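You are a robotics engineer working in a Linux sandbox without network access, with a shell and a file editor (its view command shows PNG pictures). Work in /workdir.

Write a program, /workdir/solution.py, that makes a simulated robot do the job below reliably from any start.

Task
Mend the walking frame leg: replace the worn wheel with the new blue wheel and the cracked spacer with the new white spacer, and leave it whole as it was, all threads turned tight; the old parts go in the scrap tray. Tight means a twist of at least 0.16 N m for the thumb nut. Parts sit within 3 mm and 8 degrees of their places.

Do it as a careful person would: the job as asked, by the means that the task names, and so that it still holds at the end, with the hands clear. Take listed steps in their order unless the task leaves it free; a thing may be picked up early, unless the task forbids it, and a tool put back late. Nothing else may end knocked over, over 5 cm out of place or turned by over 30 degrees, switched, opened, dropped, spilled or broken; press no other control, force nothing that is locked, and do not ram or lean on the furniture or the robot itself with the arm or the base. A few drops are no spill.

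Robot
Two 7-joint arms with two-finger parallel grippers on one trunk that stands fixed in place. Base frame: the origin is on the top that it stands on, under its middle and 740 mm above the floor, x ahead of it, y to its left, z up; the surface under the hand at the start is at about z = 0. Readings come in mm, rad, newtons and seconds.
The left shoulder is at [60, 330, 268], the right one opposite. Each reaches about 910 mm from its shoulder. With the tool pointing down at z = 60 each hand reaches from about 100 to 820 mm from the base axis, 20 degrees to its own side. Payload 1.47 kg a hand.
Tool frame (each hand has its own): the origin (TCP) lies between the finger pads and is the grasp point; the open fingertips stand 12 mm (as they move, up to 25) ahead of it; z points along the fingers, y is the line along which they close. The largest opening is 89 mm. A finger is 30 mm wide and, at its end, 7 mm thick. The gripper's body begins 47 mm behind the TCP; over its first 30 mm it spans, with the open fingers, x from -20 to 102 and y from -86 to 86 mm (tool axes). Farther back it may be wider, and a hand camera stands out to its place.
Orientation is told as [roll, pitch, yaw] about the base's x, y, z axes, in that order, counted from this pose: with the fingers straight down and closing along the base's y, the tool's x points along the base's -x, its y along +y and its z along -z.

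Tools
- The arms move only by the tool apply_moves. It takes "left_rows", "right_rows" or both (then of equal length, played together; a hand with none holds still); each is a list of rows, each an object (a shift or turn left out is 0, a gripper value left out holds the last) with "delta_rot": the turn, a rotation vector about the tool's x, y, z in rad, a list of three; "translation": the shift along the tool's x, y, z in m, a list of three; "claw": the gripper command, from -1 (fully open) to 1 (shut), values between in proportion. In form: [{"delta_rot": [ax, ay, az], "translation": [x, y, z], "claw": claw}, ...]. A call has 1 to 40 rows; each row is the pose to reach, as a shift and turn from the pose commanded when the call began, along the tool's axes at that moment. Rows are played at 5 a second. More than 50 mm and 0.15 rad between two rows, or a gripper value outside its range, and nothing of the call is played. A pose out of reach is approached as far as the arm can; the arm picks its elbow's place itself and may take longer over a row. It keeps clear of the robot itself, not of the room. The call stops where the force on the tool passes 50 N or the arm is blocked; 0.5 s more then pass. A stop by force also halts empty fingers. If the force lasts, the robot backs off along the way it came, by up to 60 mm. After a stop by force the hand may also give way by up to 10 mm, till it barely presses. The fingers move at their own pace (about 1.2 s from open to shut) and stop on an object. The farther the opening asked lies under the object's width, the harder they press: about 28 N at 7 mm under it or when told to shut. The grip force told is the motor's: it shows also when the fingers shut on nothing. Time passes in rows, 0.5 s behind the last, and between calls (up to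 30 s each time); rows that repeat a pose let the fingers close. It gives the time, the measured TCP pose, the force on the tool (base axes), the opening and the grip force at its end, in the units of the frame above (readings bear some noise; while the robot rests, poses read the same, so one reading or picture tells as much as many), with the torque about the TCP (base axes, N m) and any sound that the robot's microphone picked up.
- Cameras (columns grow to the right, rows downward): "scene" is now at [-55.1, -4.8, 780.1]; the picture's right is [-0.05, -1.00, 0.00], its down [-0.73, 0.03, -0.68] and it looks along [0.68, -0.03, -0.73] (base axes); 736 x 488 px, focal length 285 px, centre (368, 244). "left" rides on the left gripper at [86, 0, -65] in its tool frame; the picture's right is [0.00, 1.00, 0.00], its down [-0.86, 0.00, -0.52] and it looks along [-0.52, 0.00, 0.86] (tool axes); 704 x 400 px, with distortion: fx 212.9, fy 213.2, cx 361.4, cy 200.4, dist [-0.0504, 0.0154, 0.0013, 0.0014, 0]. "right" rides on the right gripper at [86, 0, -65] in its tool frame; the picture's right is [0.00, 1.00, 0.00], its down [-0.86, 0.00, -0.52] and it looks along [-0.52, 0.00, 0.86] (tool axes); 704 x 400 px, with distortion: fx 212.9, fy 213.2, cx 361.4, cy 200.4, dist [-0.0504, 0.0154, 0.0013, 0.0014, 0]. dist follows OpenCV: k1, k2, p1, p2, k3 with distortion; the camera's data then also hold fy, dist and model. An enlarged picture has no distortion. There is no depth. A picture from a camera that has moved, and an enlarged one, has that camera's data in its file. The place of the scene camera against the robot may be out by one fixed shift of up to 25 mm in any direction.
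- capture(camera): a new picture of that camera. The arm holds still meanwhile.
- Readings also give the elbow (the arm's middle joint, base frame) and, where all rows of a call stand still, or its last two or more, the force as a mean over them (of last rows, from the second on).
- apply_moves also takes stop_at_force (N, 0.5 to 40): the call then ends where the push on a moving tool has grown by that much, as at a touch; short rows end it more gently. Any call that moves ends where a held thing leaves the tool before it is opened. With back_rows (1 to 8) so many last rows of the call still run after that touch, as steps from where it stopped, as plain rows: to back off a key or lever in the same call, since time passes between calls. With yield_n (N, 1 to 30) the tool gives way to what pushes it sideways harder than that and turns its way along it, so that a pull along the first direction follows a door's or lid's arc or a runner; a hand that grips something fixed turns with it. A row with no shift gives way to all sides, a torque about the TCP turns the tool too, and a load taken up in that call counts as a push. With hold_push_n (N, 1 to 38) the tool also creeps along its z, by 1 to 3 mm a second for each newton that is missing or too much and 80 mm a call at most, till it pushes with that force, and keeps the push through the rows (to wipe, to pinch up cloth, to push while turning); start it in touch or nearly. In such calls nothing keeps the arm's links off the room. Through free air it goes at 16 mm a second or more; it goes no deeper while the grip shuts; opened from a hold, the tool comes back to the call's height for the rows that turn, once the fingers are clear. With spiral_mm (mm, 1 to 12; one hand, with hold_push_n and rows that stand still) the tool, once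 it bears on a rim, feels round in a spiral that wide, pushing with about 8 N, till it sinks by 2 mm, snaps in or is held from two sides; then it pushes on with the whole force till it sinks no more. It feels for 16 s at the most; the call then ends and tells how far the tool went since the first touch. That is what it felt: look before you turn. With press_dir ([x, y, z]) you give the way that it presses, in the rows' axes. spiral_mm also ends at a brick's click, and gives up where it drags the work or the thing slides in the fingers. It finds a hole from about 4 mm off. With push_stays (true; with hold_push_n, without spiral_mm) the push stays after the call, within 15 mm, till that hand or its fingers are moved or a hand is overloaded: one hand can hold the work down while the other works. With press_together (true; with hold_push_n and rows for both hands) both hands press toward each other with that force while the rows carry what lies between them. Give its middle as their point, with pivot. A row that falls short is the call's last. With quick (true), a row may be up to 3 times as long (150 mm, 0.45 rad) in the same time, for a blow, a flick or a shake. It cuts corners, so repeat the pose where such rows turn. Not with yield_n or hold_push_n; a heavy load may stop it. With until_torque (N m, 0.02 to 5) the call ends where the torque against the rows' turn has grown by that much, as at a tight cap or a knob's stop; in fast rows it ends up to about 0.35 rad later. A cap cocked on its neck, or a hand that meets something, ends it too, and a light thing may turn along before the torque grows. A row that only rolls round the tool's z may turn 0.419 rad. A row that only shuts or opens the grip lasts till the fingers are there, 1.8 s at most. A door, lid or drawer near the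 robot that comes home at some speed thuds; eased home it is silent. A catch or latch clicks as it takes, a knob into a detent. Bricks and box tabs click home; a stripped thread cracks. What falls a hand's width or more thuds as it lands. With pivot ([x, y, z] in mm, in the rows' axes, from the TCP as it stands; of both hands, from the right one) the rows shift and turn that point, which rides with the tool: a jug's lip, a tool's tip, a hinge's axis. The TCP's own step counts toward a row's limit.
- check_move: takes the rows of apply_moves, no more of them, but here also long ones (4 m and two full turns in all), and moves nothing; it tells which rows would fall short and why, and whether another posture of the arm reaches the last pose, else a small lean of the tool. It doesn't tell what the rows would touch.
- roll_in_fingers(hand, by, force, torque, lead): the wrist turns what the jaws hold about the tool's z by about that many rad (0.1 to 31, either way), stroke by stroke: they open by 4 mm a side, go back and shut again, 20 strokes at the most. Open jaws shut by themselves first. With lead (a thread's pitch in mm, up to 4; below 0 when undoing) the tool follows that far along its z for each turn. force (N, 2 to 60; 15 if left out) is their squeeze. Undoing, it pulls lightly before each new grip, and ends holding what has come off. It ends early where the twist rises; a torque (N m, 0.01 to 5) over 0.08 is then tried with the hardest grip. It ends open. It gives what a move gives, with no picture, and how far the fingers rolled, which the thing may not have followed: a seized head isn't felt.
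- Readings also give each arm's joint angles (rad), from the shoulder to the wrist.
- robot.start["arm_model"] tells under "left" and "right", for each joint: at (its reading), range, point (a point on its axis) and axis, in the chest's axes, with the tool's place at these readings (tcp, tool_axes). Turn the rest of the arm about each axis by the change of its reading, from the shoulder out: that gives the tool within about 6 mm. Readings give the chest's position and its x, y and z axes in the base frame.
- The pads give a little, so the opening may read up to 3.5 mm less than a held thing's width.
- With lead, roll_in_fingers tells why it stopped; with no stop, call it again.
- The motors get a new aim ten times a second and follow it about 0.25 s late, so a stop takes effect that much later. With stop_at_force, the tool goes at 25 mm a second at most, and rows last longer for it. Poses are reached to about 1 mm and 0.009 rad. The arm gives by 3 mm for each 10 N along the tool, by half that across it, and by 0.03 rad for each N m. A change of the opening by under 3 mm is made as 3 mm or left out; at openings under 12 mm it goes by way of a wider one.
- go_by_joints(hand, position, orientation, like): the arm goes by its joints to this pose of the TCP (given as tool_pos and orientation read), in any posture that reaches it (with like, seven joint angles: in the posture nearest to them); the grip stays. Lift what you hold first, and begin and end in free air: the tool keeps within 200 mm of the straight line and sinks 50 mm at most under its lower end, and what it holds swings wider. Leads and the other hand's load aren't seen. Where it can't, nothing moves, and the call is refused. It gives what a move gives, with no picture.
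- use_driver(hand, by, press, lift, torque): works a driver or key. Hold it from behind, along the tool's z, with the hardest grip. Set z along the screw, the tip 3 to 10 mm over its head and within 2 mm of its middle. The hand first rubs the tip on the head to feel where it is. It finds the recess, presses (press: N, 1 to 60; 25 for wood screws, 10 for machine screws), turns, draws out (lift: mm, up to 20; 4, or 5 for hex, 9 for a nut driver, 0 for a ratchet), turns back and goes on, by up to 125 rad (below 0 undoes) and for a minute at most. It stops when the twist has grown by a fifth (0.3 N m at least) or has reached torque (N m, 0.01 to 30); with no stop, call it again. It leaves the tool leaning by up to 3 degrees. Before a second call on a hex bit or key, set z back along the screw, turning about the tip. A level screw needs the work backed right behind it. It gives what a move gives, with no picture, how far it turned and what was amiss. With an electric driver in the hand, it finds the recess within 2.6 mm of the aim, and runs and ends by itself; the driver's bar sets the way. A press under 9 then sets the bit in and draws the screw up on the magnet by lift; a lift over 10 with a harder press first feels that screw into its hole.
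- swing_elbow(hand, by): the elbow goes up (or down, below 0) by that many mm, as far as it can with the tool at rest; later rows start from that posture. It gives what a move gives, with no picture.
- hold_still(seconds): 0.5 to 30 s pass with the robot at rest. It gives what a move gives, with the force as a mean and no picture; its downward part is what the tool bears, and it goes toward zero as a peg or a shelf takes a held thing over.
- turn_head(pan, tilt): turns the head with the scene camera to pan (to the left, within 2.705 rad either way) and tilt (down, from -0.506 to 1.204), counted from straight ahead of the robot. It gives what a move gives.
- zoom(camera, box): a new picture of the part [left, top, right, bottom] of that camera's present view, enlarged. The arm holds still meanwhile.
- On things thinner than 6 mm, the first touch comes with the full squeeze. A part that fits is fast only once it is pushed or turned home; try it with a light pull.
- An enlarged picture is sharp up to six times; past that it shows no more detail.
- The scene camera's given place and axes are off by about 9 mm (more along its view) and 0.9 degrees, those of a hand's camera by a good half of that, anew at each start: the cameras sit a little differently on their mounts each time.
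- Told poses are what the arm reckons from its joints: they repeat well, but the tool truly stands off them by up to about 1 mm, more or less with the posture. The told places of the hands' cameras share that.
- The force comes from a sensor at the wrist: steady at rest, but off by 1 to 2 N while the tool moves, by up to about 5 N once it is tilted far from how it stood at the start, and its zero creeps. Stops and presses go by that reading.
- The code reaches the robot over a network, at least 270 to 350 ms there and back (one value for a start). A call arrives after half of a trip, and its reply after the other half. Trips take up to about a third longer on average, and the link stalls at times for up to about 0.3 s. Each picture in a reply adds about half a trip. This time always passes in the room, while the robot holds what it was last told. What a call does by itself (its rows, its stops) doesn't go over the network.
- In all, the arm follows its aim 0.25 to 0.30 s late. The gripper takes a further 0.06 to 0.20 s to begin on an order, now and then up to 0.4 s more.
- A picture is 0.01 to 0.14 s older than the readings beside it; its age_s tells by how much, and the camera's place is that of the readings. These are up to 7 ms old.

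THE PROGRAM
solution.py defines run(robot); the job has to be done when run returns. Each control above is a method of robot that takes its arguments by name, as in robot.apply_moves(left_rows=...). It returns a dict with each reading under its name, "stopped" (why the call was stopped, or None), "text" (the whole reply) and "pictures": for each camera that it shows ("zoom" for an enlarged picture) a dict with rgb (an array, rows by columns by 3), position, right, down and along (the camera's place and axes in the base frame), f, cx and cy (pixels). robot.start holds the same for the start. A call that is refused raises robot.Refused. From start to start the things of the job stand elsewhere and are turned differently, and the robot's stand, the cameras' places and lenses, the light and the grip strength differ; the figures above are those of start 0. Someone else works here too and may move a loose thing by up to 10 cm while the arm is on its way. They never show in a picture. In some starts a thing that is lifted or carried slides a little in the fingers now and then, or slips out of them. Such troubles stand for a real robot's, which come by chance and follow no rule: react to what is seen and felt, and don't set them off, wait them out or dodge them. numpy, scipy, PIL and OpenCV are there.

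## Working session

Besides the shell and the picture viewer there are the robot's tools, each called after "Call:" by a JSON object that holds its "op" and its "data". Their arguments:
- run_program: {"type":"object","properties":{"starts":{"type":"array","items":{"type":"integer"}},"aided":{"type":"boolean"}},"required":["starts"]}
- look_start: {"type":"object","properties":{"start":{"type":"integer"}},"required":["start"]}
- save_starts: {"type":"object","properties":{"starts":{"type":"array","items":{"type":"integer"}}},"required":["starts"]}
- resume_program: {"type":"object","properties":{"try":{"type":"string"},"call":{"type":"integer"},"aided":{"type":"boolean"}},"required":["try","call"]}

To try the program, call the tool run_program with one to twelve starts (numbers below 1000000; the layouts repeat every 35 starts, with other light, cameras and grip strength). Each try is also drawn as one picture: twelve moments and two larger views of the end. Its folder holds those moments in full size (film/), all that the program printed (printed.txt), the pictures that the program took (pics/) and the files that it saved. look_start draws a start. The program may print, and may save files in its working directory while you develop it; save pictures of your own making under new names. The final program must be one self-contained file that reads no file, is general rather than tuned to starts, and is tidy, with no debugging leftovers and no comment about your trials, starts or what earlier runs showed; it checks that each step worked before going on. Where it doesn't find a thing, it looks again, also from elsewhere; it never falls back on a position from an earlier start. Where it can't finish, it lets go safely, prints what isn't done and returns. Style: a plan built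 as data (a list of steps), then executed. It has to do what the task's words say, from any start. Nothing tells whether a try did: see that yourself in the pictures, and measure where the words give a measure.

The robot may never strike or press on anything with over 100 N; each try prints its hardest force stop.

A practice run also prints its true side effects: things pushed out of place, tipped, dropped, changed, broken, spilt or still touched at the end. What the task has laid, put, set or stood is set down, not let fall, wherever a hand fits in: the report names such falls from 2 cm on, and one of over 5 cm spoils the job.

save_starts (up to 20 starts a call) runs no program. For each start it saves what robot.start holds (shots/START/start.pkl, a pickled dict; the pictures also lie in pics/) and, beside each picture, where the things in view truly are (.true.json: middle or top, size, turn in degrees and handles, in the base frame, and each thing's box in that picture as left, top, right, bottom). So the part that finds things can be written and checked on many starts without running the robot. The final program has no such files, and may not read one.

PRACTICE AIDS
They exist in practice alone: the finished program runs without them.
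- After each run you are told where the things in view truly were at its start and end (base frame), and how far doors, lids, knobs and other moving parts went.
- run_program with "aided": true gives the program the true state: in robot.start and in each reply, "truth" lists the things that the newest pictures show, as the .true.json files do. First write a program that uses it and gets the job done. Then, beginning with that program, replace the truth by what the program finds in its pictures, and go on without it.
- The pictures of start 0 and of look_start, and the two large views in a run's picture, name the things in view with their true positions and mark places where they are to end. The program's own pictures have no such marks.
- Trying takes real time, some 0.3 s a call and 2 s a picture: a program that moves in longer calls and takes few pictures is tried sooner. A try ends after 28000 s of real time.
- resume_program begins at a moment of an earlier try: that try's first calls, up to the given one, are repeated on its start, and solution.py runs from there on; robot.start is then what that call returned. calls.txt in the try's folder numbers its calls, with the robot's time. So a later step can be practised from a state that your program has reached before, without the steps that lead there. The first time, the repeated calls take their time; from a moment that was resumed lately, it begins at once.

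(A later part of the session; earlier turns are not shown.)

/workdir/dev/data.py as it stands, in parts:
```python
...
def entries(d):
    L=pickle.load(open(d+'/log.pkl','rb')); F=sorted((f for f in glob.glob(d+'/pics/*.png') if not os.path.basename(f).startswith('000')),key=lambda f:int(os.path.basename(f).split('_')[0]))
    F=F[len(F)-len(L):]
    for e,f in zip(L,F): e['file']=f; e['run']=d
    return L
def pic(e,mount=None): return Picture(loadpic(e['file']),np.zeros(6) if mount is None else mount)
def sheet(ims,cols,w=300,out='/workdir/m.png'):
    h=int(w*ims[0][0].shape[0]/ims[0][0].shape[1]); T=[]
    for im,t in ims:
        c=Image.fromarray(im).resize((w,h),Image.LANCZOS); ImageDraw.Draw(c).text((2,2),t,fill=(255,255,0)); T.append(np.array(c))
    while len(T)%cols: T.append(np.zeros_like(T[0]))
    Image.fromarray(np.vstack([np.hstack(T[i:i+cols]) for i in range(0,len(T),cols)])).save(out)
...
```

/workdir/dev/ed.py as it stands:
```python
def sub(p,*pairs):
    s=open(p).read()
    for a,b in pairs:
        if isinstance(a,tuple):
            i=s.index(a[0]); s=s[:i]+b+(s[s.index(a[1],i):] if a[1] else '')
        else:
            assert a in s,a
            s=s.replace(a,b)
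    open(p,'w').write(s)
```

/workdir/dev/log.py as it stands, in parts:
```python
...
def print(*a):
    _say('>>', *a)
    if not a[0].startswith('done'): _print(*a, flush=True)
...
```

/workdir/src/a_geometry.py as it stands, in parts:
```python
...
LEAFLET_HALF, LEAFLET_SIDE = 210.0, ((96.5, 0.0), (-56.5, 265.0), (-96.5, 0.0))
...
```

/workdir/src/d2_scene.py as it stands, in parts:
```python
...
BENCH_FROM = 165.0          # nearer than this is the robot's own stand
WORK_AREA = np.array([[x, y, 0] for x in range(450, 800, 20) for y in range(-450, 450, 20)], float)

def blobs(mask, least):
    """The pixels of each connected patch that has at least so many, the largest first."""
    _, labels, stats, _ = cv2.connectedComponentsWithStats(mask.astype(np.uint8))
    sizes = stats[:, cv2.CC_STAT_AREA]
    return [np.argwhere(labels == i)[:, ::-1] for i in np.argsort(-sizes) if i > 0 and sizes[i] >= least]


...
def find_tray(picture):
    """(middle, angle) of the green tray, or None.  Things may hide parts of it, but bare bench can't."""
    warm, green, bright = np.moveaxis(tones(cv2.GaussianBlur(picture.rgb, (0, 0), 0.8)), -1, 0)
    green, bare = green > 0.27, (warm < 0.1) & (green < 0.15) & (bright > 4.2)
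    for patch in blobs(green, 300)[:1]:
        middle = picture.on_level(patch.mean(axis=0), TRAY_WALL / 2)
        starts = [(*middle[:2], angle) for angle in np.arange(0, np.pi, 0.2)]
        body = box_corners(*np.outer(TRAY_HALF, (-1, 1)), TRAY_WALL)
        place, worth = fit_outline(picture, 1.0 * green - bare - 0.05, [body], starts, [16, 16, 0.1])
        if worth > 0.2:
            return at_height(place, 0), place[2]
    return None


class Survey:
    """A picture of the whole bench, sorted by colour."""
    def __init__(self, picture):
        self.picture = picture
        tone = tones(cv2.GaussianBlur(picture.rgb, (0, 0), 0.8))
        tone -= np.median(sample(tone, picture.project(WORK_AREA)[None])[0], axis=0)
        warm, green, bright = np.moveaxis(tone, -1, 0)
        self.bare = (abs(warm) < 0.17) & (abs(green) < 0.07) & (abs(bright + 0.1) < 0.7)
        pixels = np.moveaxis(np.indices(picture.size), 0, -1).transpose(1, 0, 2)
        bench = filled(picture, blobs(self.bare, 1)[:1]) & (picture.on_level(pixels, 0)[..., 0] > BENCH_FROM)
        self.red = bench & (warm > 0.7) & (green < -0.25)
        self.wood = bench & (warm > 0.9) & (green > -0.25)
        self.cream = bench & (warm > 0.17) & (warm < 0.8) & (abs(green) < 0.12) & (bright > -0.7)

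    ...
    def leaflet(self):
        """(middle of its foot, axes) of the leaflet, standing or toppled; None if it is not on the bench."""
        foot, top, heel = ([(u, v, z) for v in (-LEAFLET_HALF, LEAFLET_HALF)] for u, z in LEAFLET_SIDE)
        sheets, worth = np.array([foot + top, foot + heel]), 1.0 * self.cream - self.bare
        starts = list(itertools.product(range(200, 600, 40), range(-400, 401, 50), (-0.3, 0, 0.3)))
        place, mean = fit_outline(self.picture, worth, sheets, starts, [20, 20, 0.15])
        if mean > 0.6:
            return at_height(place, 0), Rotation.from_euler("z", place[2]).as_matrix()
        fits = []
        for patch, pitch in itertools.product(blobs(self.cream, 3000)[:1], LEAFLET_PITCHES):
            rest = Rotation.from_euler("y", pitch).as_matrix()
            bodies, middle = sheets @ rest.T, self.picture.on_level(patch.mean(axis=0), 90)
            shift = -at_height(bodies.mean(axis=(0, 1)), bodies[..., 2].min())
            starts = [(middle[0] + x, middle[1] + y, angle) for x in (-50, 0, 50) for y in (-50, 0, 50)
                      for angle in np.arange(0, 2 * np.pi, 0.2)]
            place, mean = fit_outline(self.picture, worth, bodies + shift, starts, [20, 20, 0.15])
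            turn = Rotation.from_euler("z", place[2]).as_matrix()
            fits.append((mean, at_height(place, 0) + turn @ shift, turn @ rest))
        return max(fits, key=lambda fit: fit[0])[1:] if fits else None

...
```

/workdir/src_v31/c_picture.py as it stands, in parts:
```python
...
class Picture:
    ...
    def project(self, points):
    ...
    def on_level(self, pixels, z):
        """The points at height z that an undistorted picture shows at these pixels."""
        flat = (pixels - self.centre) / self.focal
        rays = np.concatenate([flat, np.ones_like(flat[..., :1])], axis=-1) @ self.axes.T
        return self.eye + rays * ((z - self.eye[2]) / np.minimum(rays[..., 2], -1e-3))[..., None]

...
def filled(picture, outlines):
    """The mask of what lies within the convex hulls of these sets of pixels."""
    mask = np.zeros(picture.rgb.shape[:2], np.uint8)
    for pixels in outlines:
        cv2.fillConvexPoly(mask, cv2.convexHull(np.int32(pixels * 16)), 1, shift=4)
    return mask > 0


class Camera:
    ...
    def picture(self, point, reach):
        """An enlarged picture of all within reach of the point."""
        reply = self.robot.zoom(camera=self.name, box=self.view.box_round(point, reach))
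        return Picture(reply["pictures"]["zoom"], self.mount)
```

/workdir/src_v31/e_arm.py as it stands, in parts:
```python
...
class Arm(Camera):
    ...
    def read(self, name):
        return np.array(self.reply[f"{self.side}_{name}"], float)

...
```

```bash
cd /workdir && cat > /tmp/lf.py <<'F'
exec(open('/workdir/dev/data.py').read())
ims=[]
for d in ('022_start9','022_start6'):
    L=entries('runs/'+d); e=next(e for e in L if e['cam']=='scene' and 'zoom' in e['file']); p=pic(e); S=Survey(p)
    ims+= [(p.rgb,d),((np.stack([S.cream,S.bare,S.wood],-1)*255).astype(np.uint8),'cream, bare, wood')]
sheet(ims,2,w=640)
F
python3 /tmp/lf.py
```

```text
(no output)
```

View /workdir/m.png

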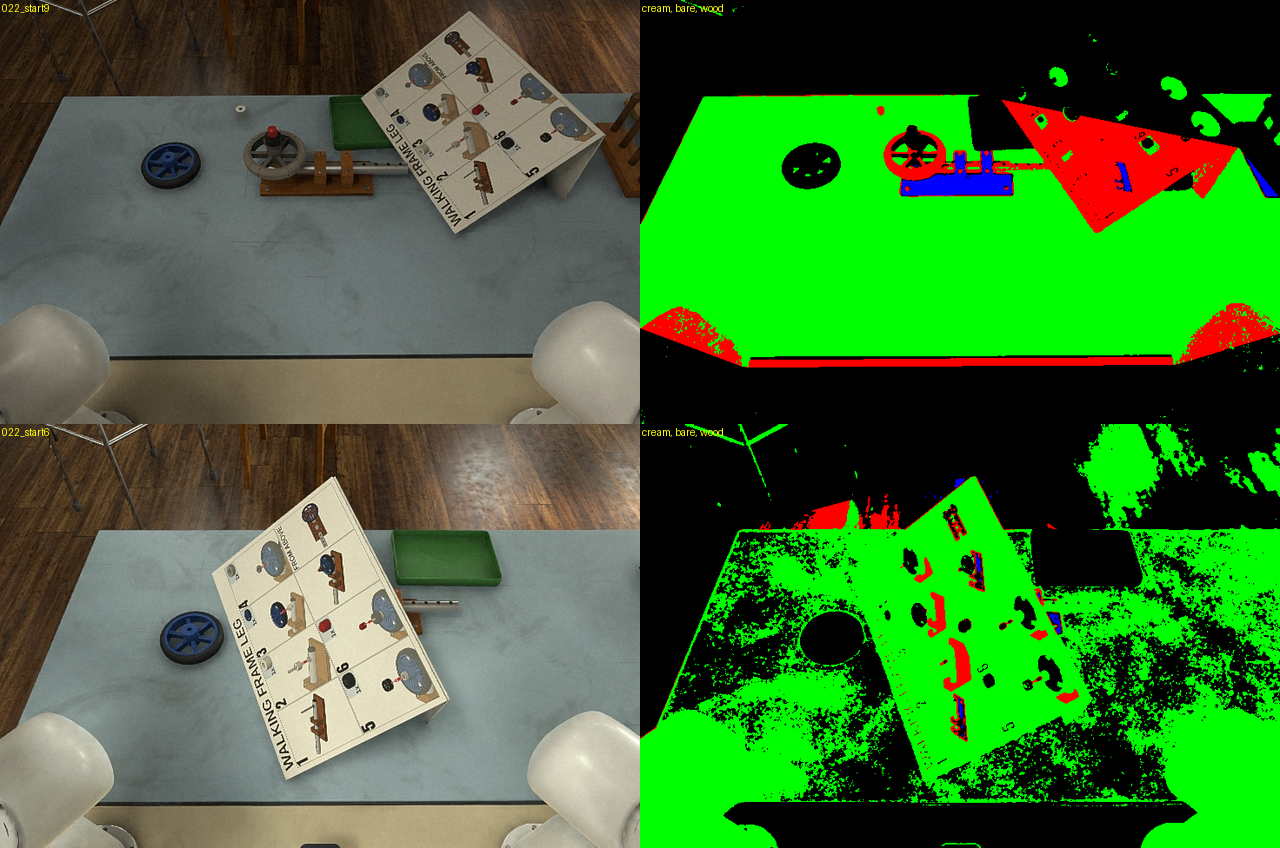

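```bash
cd /workdir && cp dev/worlds.pkl /tmp/worlds_old.pkl && python3 - <<'F'
exec(open('/workdir/dev/ed.py').read())
sub('src/d2_scene.py',
("for x in range(450, 800, 20) for y in range(-450, 450, 20)]","for x in range(300, 800, 20) for y in range(-600, 600, 20)]"),
("""        bench = filled(picture, blobs(self.bare, 1)[:1]) & (picture.on_level(pixels, 0)[..., 0] > BENCH_FROM)
""","""        ahead = picture.on_level(pixels, 0)[..., 0] > BENCH_FROM
        bench = filled(picture, blobs(self.bare, 1)[:1]) & ahead
"""),
("self.cream = bench & (warm > 0.17) & (warm < 0.8) & (abs(green) < 0.12) & (bright > -0.7)",
 "self.cream = (bench & (bright > -0.7) | ahead & (bright > 0)) & (abs(warm - 0.48) < 0.31) & (abs(green) < 0.12)"),
("""    green, bare = green > 0.27, (warm < 0.1) & (green < 0.15) & (bright > 4.2)
""","""    green, bare = green > 0.27, (green < 0.15) & np.where(bright > 4.2, warm < 0.1, warm > 0.4)
"""),
("but bare bench can't.","but bench and floor can't."),
("LEAFLET_PITCHES):\n","LEAFLET_PITCHES):\n"),
("""            place, mean = fit_outline(self.picture, worth, bodies + shift, starts, [20, 20, 0.15])
""","""            place, mean = fit_outline(self.picture, worth - 0.2, bodies + shift, starts, [20, 20, 0.15])
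"""))
F
cat > /tmp/lf.py <<'F'
exec(open('/workdir/dev/data.py').read())
ims=[]
_fo=fit_outline
def fit_outline(*a):
    r=_fo(*a); print('   fit',r[0],round(r[1],2)); return r
for d in ('022_start9','022_start6','029_start15'):
    L=entries('runs/'+d); e=next((e for e in L if e['cam']=='scene' and 'zoom' in e['file']),None)
    if not e: continue
    p=pic(e); S=Survey(p); r=S.leaflet(); print(d,r[0],e['truth'].get('leaflet'),find_tray(p),e['truth'].get('scrap tray'))
    im=Image.fromarray(p.rgb); D=ImageDraw.Draw(im); C=p.project(np.array([(u,v,z) for u,z in LEAFLET_SIDE for v in (-210,210)])@r[1].T+r[0])
    for a,b in ((0,1),(2,3),(4,5),(0,2),(1,3),(0,4),(1,5)): D.line([*C[a],*C[b]],fill=(255,0,0))
    ims+=[(np.array(im),d),((np.stack([S.cream,S.bare,S.wood],-1)*255).astype(np.uint8),'')]
sheet(ims,2,w=560)
F
python3 /tmp/lf.py | cut -c1-250
```

```text
   fit [ 686.25 -283.75   -0.66] 0.66
   fit [ 731.61 -113.6     0.14] 0.25
022_start9 [ 686.25 -283.75    0.  ] None (array([ 731.61, -113.6 ,    0.  ]), np.float64(0.1375)) {'name': 'scrap tray', 'top': [759.0, -141.0, 4.0], 'size': [224.0, 154.0], 'yaw': 94.0}
   fit [468.75  15.    -0.54] 0.71
   fit [ 724.45 -287.49    1.56] 0.92
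022_start6 [468.75  15.     0.  ] None (array([ 724.45, -287.49,    0.  ]), np.float64(1.5625)) {'name': 'scrap tray', 'top': [708.0, -286.0, 4.0], 'size': [224.0, 154.0], 'yaw': 89.0}
```

View /workdir/m.png

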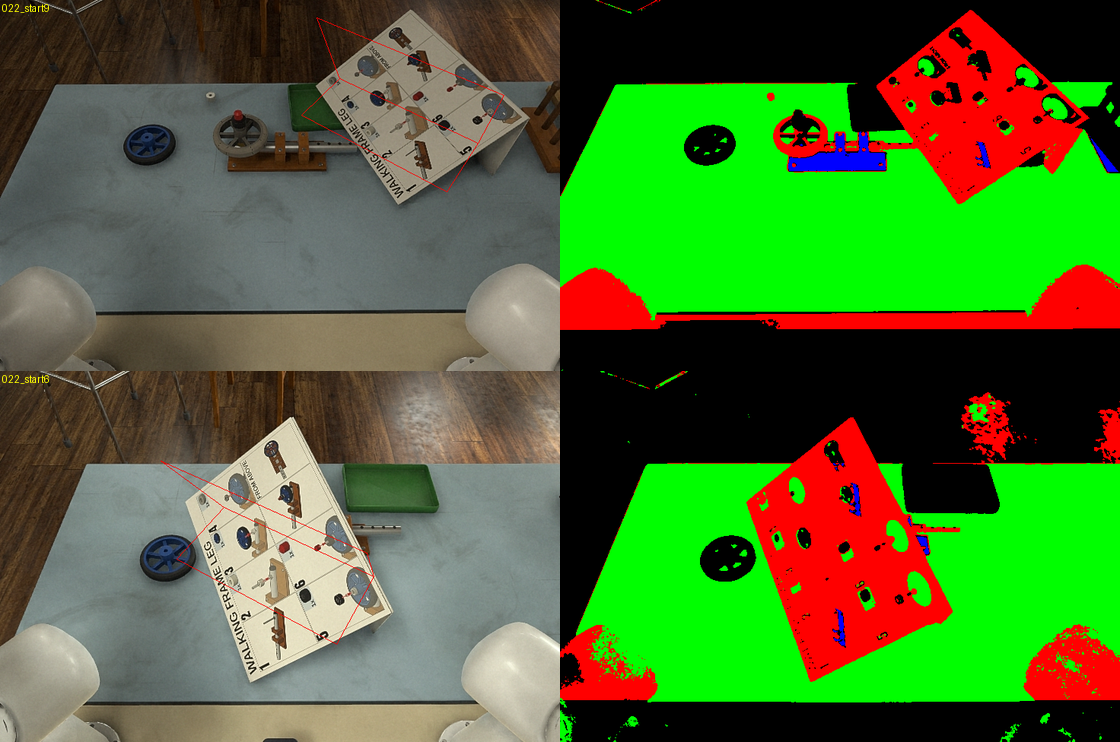

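```bash
cd /workdir && ls && wc -l src/*.py && cat src/d2_scene.py
```

```text
build.py
dev
m.png
m2.png
m3.png
mont.py
pics
r1.txt
r2.txt
runs
shots
solution.py
src
src_v25
src_v27
src_v31
start0
t.py
t2.py
tab.py
  477 src/a_geometry.py
  210 src/b_choice.py
   84 src/c_picture.py
  247 src/d1_vision.py
  112 src/d2_scene.py
  185 src/e_arm.py
  511 src/f_job.py
 1826 total


# ---------------------------------------------------------------- finding the big things by their colours

BENCH_FROM = 165.0          # nearer than this is the robot's own stand
WORK_AREA = np.array([[x, y, 0] for x in range(300, 800, 20) for y in range(-600, 600, 20)], float)


def blobs(mask, least):
    """The pixels of each connected patch that has at least so many, the largest first."""
    _, labels, stats, _ = cv2.connectedComponentsWithStats(mask.astype(np.uint8))
    sizes = stats[:, cv2.CC_STAT_AREA]
    return [np.argwhere(labels == i)[:, ::-1] for i in np.argsort(-sizes) if i > 0 and sizes[i] >= least]


def box_corners(along, across, height):
    return np.array(list(itertools.product(along, across, (0, height))), float)


def fit_outline(picture, worth, bodies, starts, steps):
    """(x, y, angle) at which the convex bodies cover the pixels of most worth, and their mean worth."""
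    def covered(place):
        axes = Rotation.from_euler("z", place[2]).as_matrix()
        return worth[filled(picture, [picture.project(body @ axes.T + at_height(place, 0)) for body in bodies])]

    def gain(place):
        return covered(place).sum()
    best, steps = max(np.array(starts, float), key=gain), np.diag(steps)
    for halvings in np.repeat(range(6), 5):
        best = max([best, *(best + steps / 2 ** halvings), *(best - steps / 2 ** halvings)], key=gain)
    return best, gain(best) / max(len(covered(best)), 1)


def find_tray(picture):
    """(middle, angle) of the green tray, or None.  Things may hide parts of it, but bench and floor can't."""
    warm, green, bright = np.moveaxis(tones(cv2.GaussianBlur(picture.rgb, (0, 0), 0.8)), -1, 0)
    green, bare = green > 0.27, (green < 0.15) & np.where(bright > 4.2, warm < 0.1, warm > 0.4)
    for patch in blobs(green, 300)[:1]:
        middle = picture.on_level(patch.mean(axis=0), TRAY_WALL / 2)
        starts = [(*middle[:2], angle) for angle in np.arange(0, np.pi, 0.2)]
        body = box_corners(*np.outer(TRAY_HALF, (-1, 1)), TRAY_WALL)
        place, worth = fit_outline(picture, 1.0 * green - bare - 0.05, [body], starts, [16, 16, 0.1])
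        if worth > 0.2:
            return at_height(place, 0), place[2]
    return None


class Survey:
    """A picture of the whole bench, sorted by colour."""

    def __init__(self, picture):
        self.picture = picture
        tone = tones(cv2.GaussianBlur(picture.rgb, (0, 0), 0.8))
        tone -= np.median(sample(tone, picture.project(WORK_AREA)[None])[0], axis=0)
        warm, green, bright = np.moveaxis(tone, -1, 0)
        self.bare = (abs(warm) < 0.17) & (abs(green) < 0.07) & (abs(bright + 0.1) < 0.7)
        pixels = np.moveaxis(np.indices(picture.size), 0, -1).transpose(1, 0, 2)
        ahead = picture.on_level(pixels, 0)[..., 0] > BENCH_FROM
        bench = filled(picture, blobs(self.bare, 1)[:1]) & ahead
        self.red = bench & (warm > 0.7) & (green < -0.25)
        self.wood = bench & (warm > 0.9) & (green > -0.25)
        self.cream = (bench & (bright > -0.7) | ahead & (bright > 0)) & (abs(warm - 0.48) < 0.31) & (abs(green) < 0.12)

    def axle(self):
        """The axle is under the red cap that has a wheel below it."""
        wheel, cap = KINDS["worn wheel"], KINDS["end cap"]
        spots = [self.picture.on_level(blob.mean(axis=0), cap.seat + cap.height / 2) for blob in blobs(self.red, 12)]
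        if spots:
            scores, _ = climb(self.picture, wheel, resting_at(wheel, wheel.seat, 1), spots, [3, 3, 0])
            if scores.max() > 0.2:
                return at_height(spots[scores.argmax()], 0)
        raise Trouble("the leg is not in sight")

    def leg_angle(self, axle):
        bodies = [box_corners((start, end), (-half, half), height)
                  for start, end, half, height in (LEG_BLOCKS["plate"], LEG_BLOCKS["clamps"])]
        starts = [(*axle[:2], angle) for angle in np.arange(-np.pi, np.pi, 0.1)]
        return fit_outline(self.picture, self.wood - 0.3 * self.bare, bodies, starts, [0, 0, 0.05])[0][2]

    def leaflet(self):
        """(middle of its foot, axes) of the leaflet, standing or toppled; None if it is not on the bench."""
        foot, top, heel = ([(u, v, z) for v in (-LEAFLET_HALF, LEAFLET_HALF)] for u, z in LEAFLET_SIDE)
        sheets, worth = np.array([foot + top, foot + heel]), 1.0 * self.cream - self.bare
        starts = list(itertools.product(range(200, 600, 40), range(-400, 401, 50), (-0.3, 0, 0.3)))
        place, mean = fit_outline(self.picture, worth, sheets, starts, [20, 20, 0.15])
        if mean > 0.6:
            return at_height(place, 0), Rotation.from_euler("z", place[2]).as_matrix()
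        fits = []
        for patch, pitch in itertools.product(blobs(self.cream, 3000)[:1], LEAFLET_PITCHES):
            rest = Rotation.from_euler("y", pitch).as_matrix()
            bodies, middle = sheets @ rest.T, self.picture.on_level(patch.mean(axis=0), 90)
            shift = -at_height(bodies.mean(axis=(0, 1)), bodies[..., 2].min())
            starts = [(middle[0] + x, middle[1] + y, angle) for x in (-50, 0, 50) for y in (-50, 0, 50)
                      for angle in np.arange(0, 2 * np.pi, 0.2)]
            place, mean = fit_outline(self.picture, worth - 0.2, bodies + shift, starts, [20, 20, 0.15])
            turn = Rotation.from_euler("z", place[2]).as_matrix()
            fits.append((mean, at_height(place, 0) + turn @ shift, turn @ rest))
        return max(fits, key=lambda fit: fit[0])[1:] if fits else None

    def bare_spots(self, axle):
        """Points round the axle, and how far the bench is bare all round each."""
        step = 5
        points = axle + np.stack(np.meshgrid(range(-400, 401, step), range(-600, 601, step), 0), axis=-1)[:, :, 0]
        bare = sample(cv2.medianBlur(self.bare.astype(np.uint8), 5), self.picture.project(points))
        room = step * cv2.distanceTransform(np.pad(bare, 1), cv2.DIST_L2, 5)[1:-1, 1:-1]
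        return points[::5, ::5].reshape(-1, 3), room[::5, ::5].ravel()

    def tell(self, world):
        world.leg_angle, world.leaflet = self.leg_angle(world.axle), self.leaflet()
        world.tray, world.bare_spots = find_tray(self.picture), self.bare_spots(world.axle)
        if world.tray is None:
            raise Trouble("the scrap tray is not in sight")
```

```bash
cd /workdir && cat /tmp/lf.py; cat dev/surv.py; diff src_v31/d2_scene.py src/d2_scene.py | head -150
```

```text
exec(open('/workdir/dev/data.py').read())
ims=[]
_fo=fit_outline
def fit_outline(*a):
    r=_fo(*a); print('   fit',r[0],round(r[1],2)); return r
for d in ('022_start9','022_start6','029_start15'):
    L=entries('runs/'+d); e=next((e for e in L if e['cam']=='scene' and 'zoom' in e['file']),None)
    if not e: continue
    p=pic(e); S=Survey(p); r=S.leaflet(); print(d,r[0],e['truth'].get('leaflet'),find_tray(p),e['truth'].get('scrap tray'))
    im=Image.fromarray(p.rgb); D=ImageDraw.Draw(im); C=p.project(np.array([(u,v,z) for u,z in LEAFLET_SIDE for v in (-210,210)])@r[1].T+r[0])
    for a,b in ((0,1),(2,3),(4,5),(0,2),(1,3),(0,4),(1,5)): D.line([*C[a],*C[b]],fill=(255,0,0))
    ims+=[(np.array(im),d),((np.stack([S.cream,S.bare,S.wood],-1)*255).astype(np.uint8),'')]
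sheet(ims,2,w=560)
exec(open('/workdir/dev/data.py').read())
import time
LEAF=json.load(open('/workdir/dev/leaf.json'))
W={}
for d in SURVEY+['/workdir/runs/026_start13']:
    L=entries(d); T=alltruth(L)
    sc=[e for e in L if e['cam']=='scene']
    e=sc[0] if 'zoom' in sc[0]['file'] else sc[1]
    p=pic(e); s=Survey(p); w=World()
    try:
        w.set_axle(s.axle()); s.tell(w)
        cap=T.get('end cap',{}).get('centre'); tr=T.get('scrap tray',{}); tr=tr.get('top',tr.get('centre'))
        lf=[l for l in LEAF if cap and tr and abs(l[0][0]-cap[0])<6 and abs(l[0][1]-cap[1])<6 and abs(l[0][2]-tr[0])<8 and abs(l[0][3]-tr[1])<8]
        print(d[-7:],w.axle[:2].round(),cap and cap[:2],'leaf',w.leaflet[0][:2].round(),round(np.degrees(np.arctan2(w.leaflet[1][1,0],w.leaflet[1][0,0]))),lf and lf[0][1][:2])
        W[int(d.split('start')[1])]=(vars(w),T)
    except Trouble as t: print(d[-11:],t)
pickle.dump({k:({a:b for a,b in v.items() if a!='parts'},T) for k,(v,T) in W.items()},open('/workdir/dev/worlds.pkl','wb'))
6c6
< WORK_AREA = np.array([[x, y, 0] for x in range(450, 800, 20) for y in range(-450, 450, 20)], float)
---
> WORK_AREA = np.array([[x, y, 0] for x in range(300, 800, 20) for y in range(-600, 600, 20)], float)
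35c35
<     """(middle, angle) of the green tray, or None.  Things may hide parts of it, but bare bench can't."""
---
>     """(middle, angle) of the green tray, or None.  Things may hide parts of it, but bench and floor can't."""
37c37
<     green, bare = green > 0.27, (warm < 0.1) & (green < 0.15) & (bright > 4.2)
---
>     green, bare = green > 0.27, (green < 0.15) & np.where(bright > 4.2, warm < 0.1, warm > 0.4)
58c58,59
<         bench = filled(picture, blobs(self.bare, 1)[:1]) & (picture.on_level(pixels, 0)[..., 0] > BENCH_FROM)
---
>         ahead = picture.on_level(pixels, 0)[..., 0] > BENCH_FROM
>         bench = filled(picture, blobs(self.bare, 1)[:1]) & ahead
61c62
<         self.cream = bench & (warm > 0.17) & (warm < 0.8) & (abs(green) < 0.12) & (bright > -0.7)
---
>         self.cream = (bench & (bright > -0.7) | ahead & (bright > 0)) & (abs(warm - 0.48) < 0.31) & (abs(green) < 0.12)
74c75,76
<         bodies = [box_corners((start, end), (-half, half), height) for start, end, half, height in LEG_BLOCKS[:2]]
---
>         bodies = [box_corners((start, end), (-half, half), height)
>                   for start, end, half, height in (LEG_BLOCKS["plate"], LEG_BLOCKS["clamps"])]
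78a81
>         """(middle of its foot, axes) of the leaflet, standing or toppled; None if it is not on the bench."""
79a83
>         sheets, worth = np.array([foot + top, foot + heel]), 1.0 * self.cream - self.bare
81,85c85,98
<         place, worth = fit_outline(self.picture, 1.0 * self.cream - self.bare, np.array([foot + top, foot + heel]),
<                                    starts, [20, 20, 0.15])
<         if worth < 0.6:
<             raise Trouble("the leaflet does not stand on its foot")
<         return at_height(place, 0), Rotation.from_euler("z", place[2]).as_matrix()
---
>         place, mean = fit_outline(self.picture, worth, sheets, starts, [20, 20, 0.15])
>         if mean > 0.6:
>             return at_height(place, 0), Rotation.from_euler("z", place[2]).as_matrix()
>         fits = []
>         for patch, pitch in itertools.product(blobs(self.cream, 3000)[:1], LEAFLET_PITCHES):
>             rest = Rotation.from_euler("y", pitch).as_matrix()
>             bodies, middle = sheets @ rest.T, self.picture.on_level(patch.mean(axis=0), 90)
>             shift = -at_height(bodies.mean(axis=(0, 1)), bodies[..., 2].min())
>             starts = [(middle[0] + x, middle[1] + y, angle) for x in (-50, 0, 50) for y in (-50, 0, 50)
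>                       for angle in np.arange(0, 2 * np.pi, 0.2)]
>             place, mean = fit_outline(self.picture, worth - 0.2, bodies + shift, starts, [20, 20, 0.15])
>             turn = Rotation.from_euler("z", place[2]).as_matrix()
>             fits.append((mean, at_height(place, 0) + turn @ shift, turn @ rest))
>         return max(fits, key=lambda fit: fit[0])[1:] if fits else None
```

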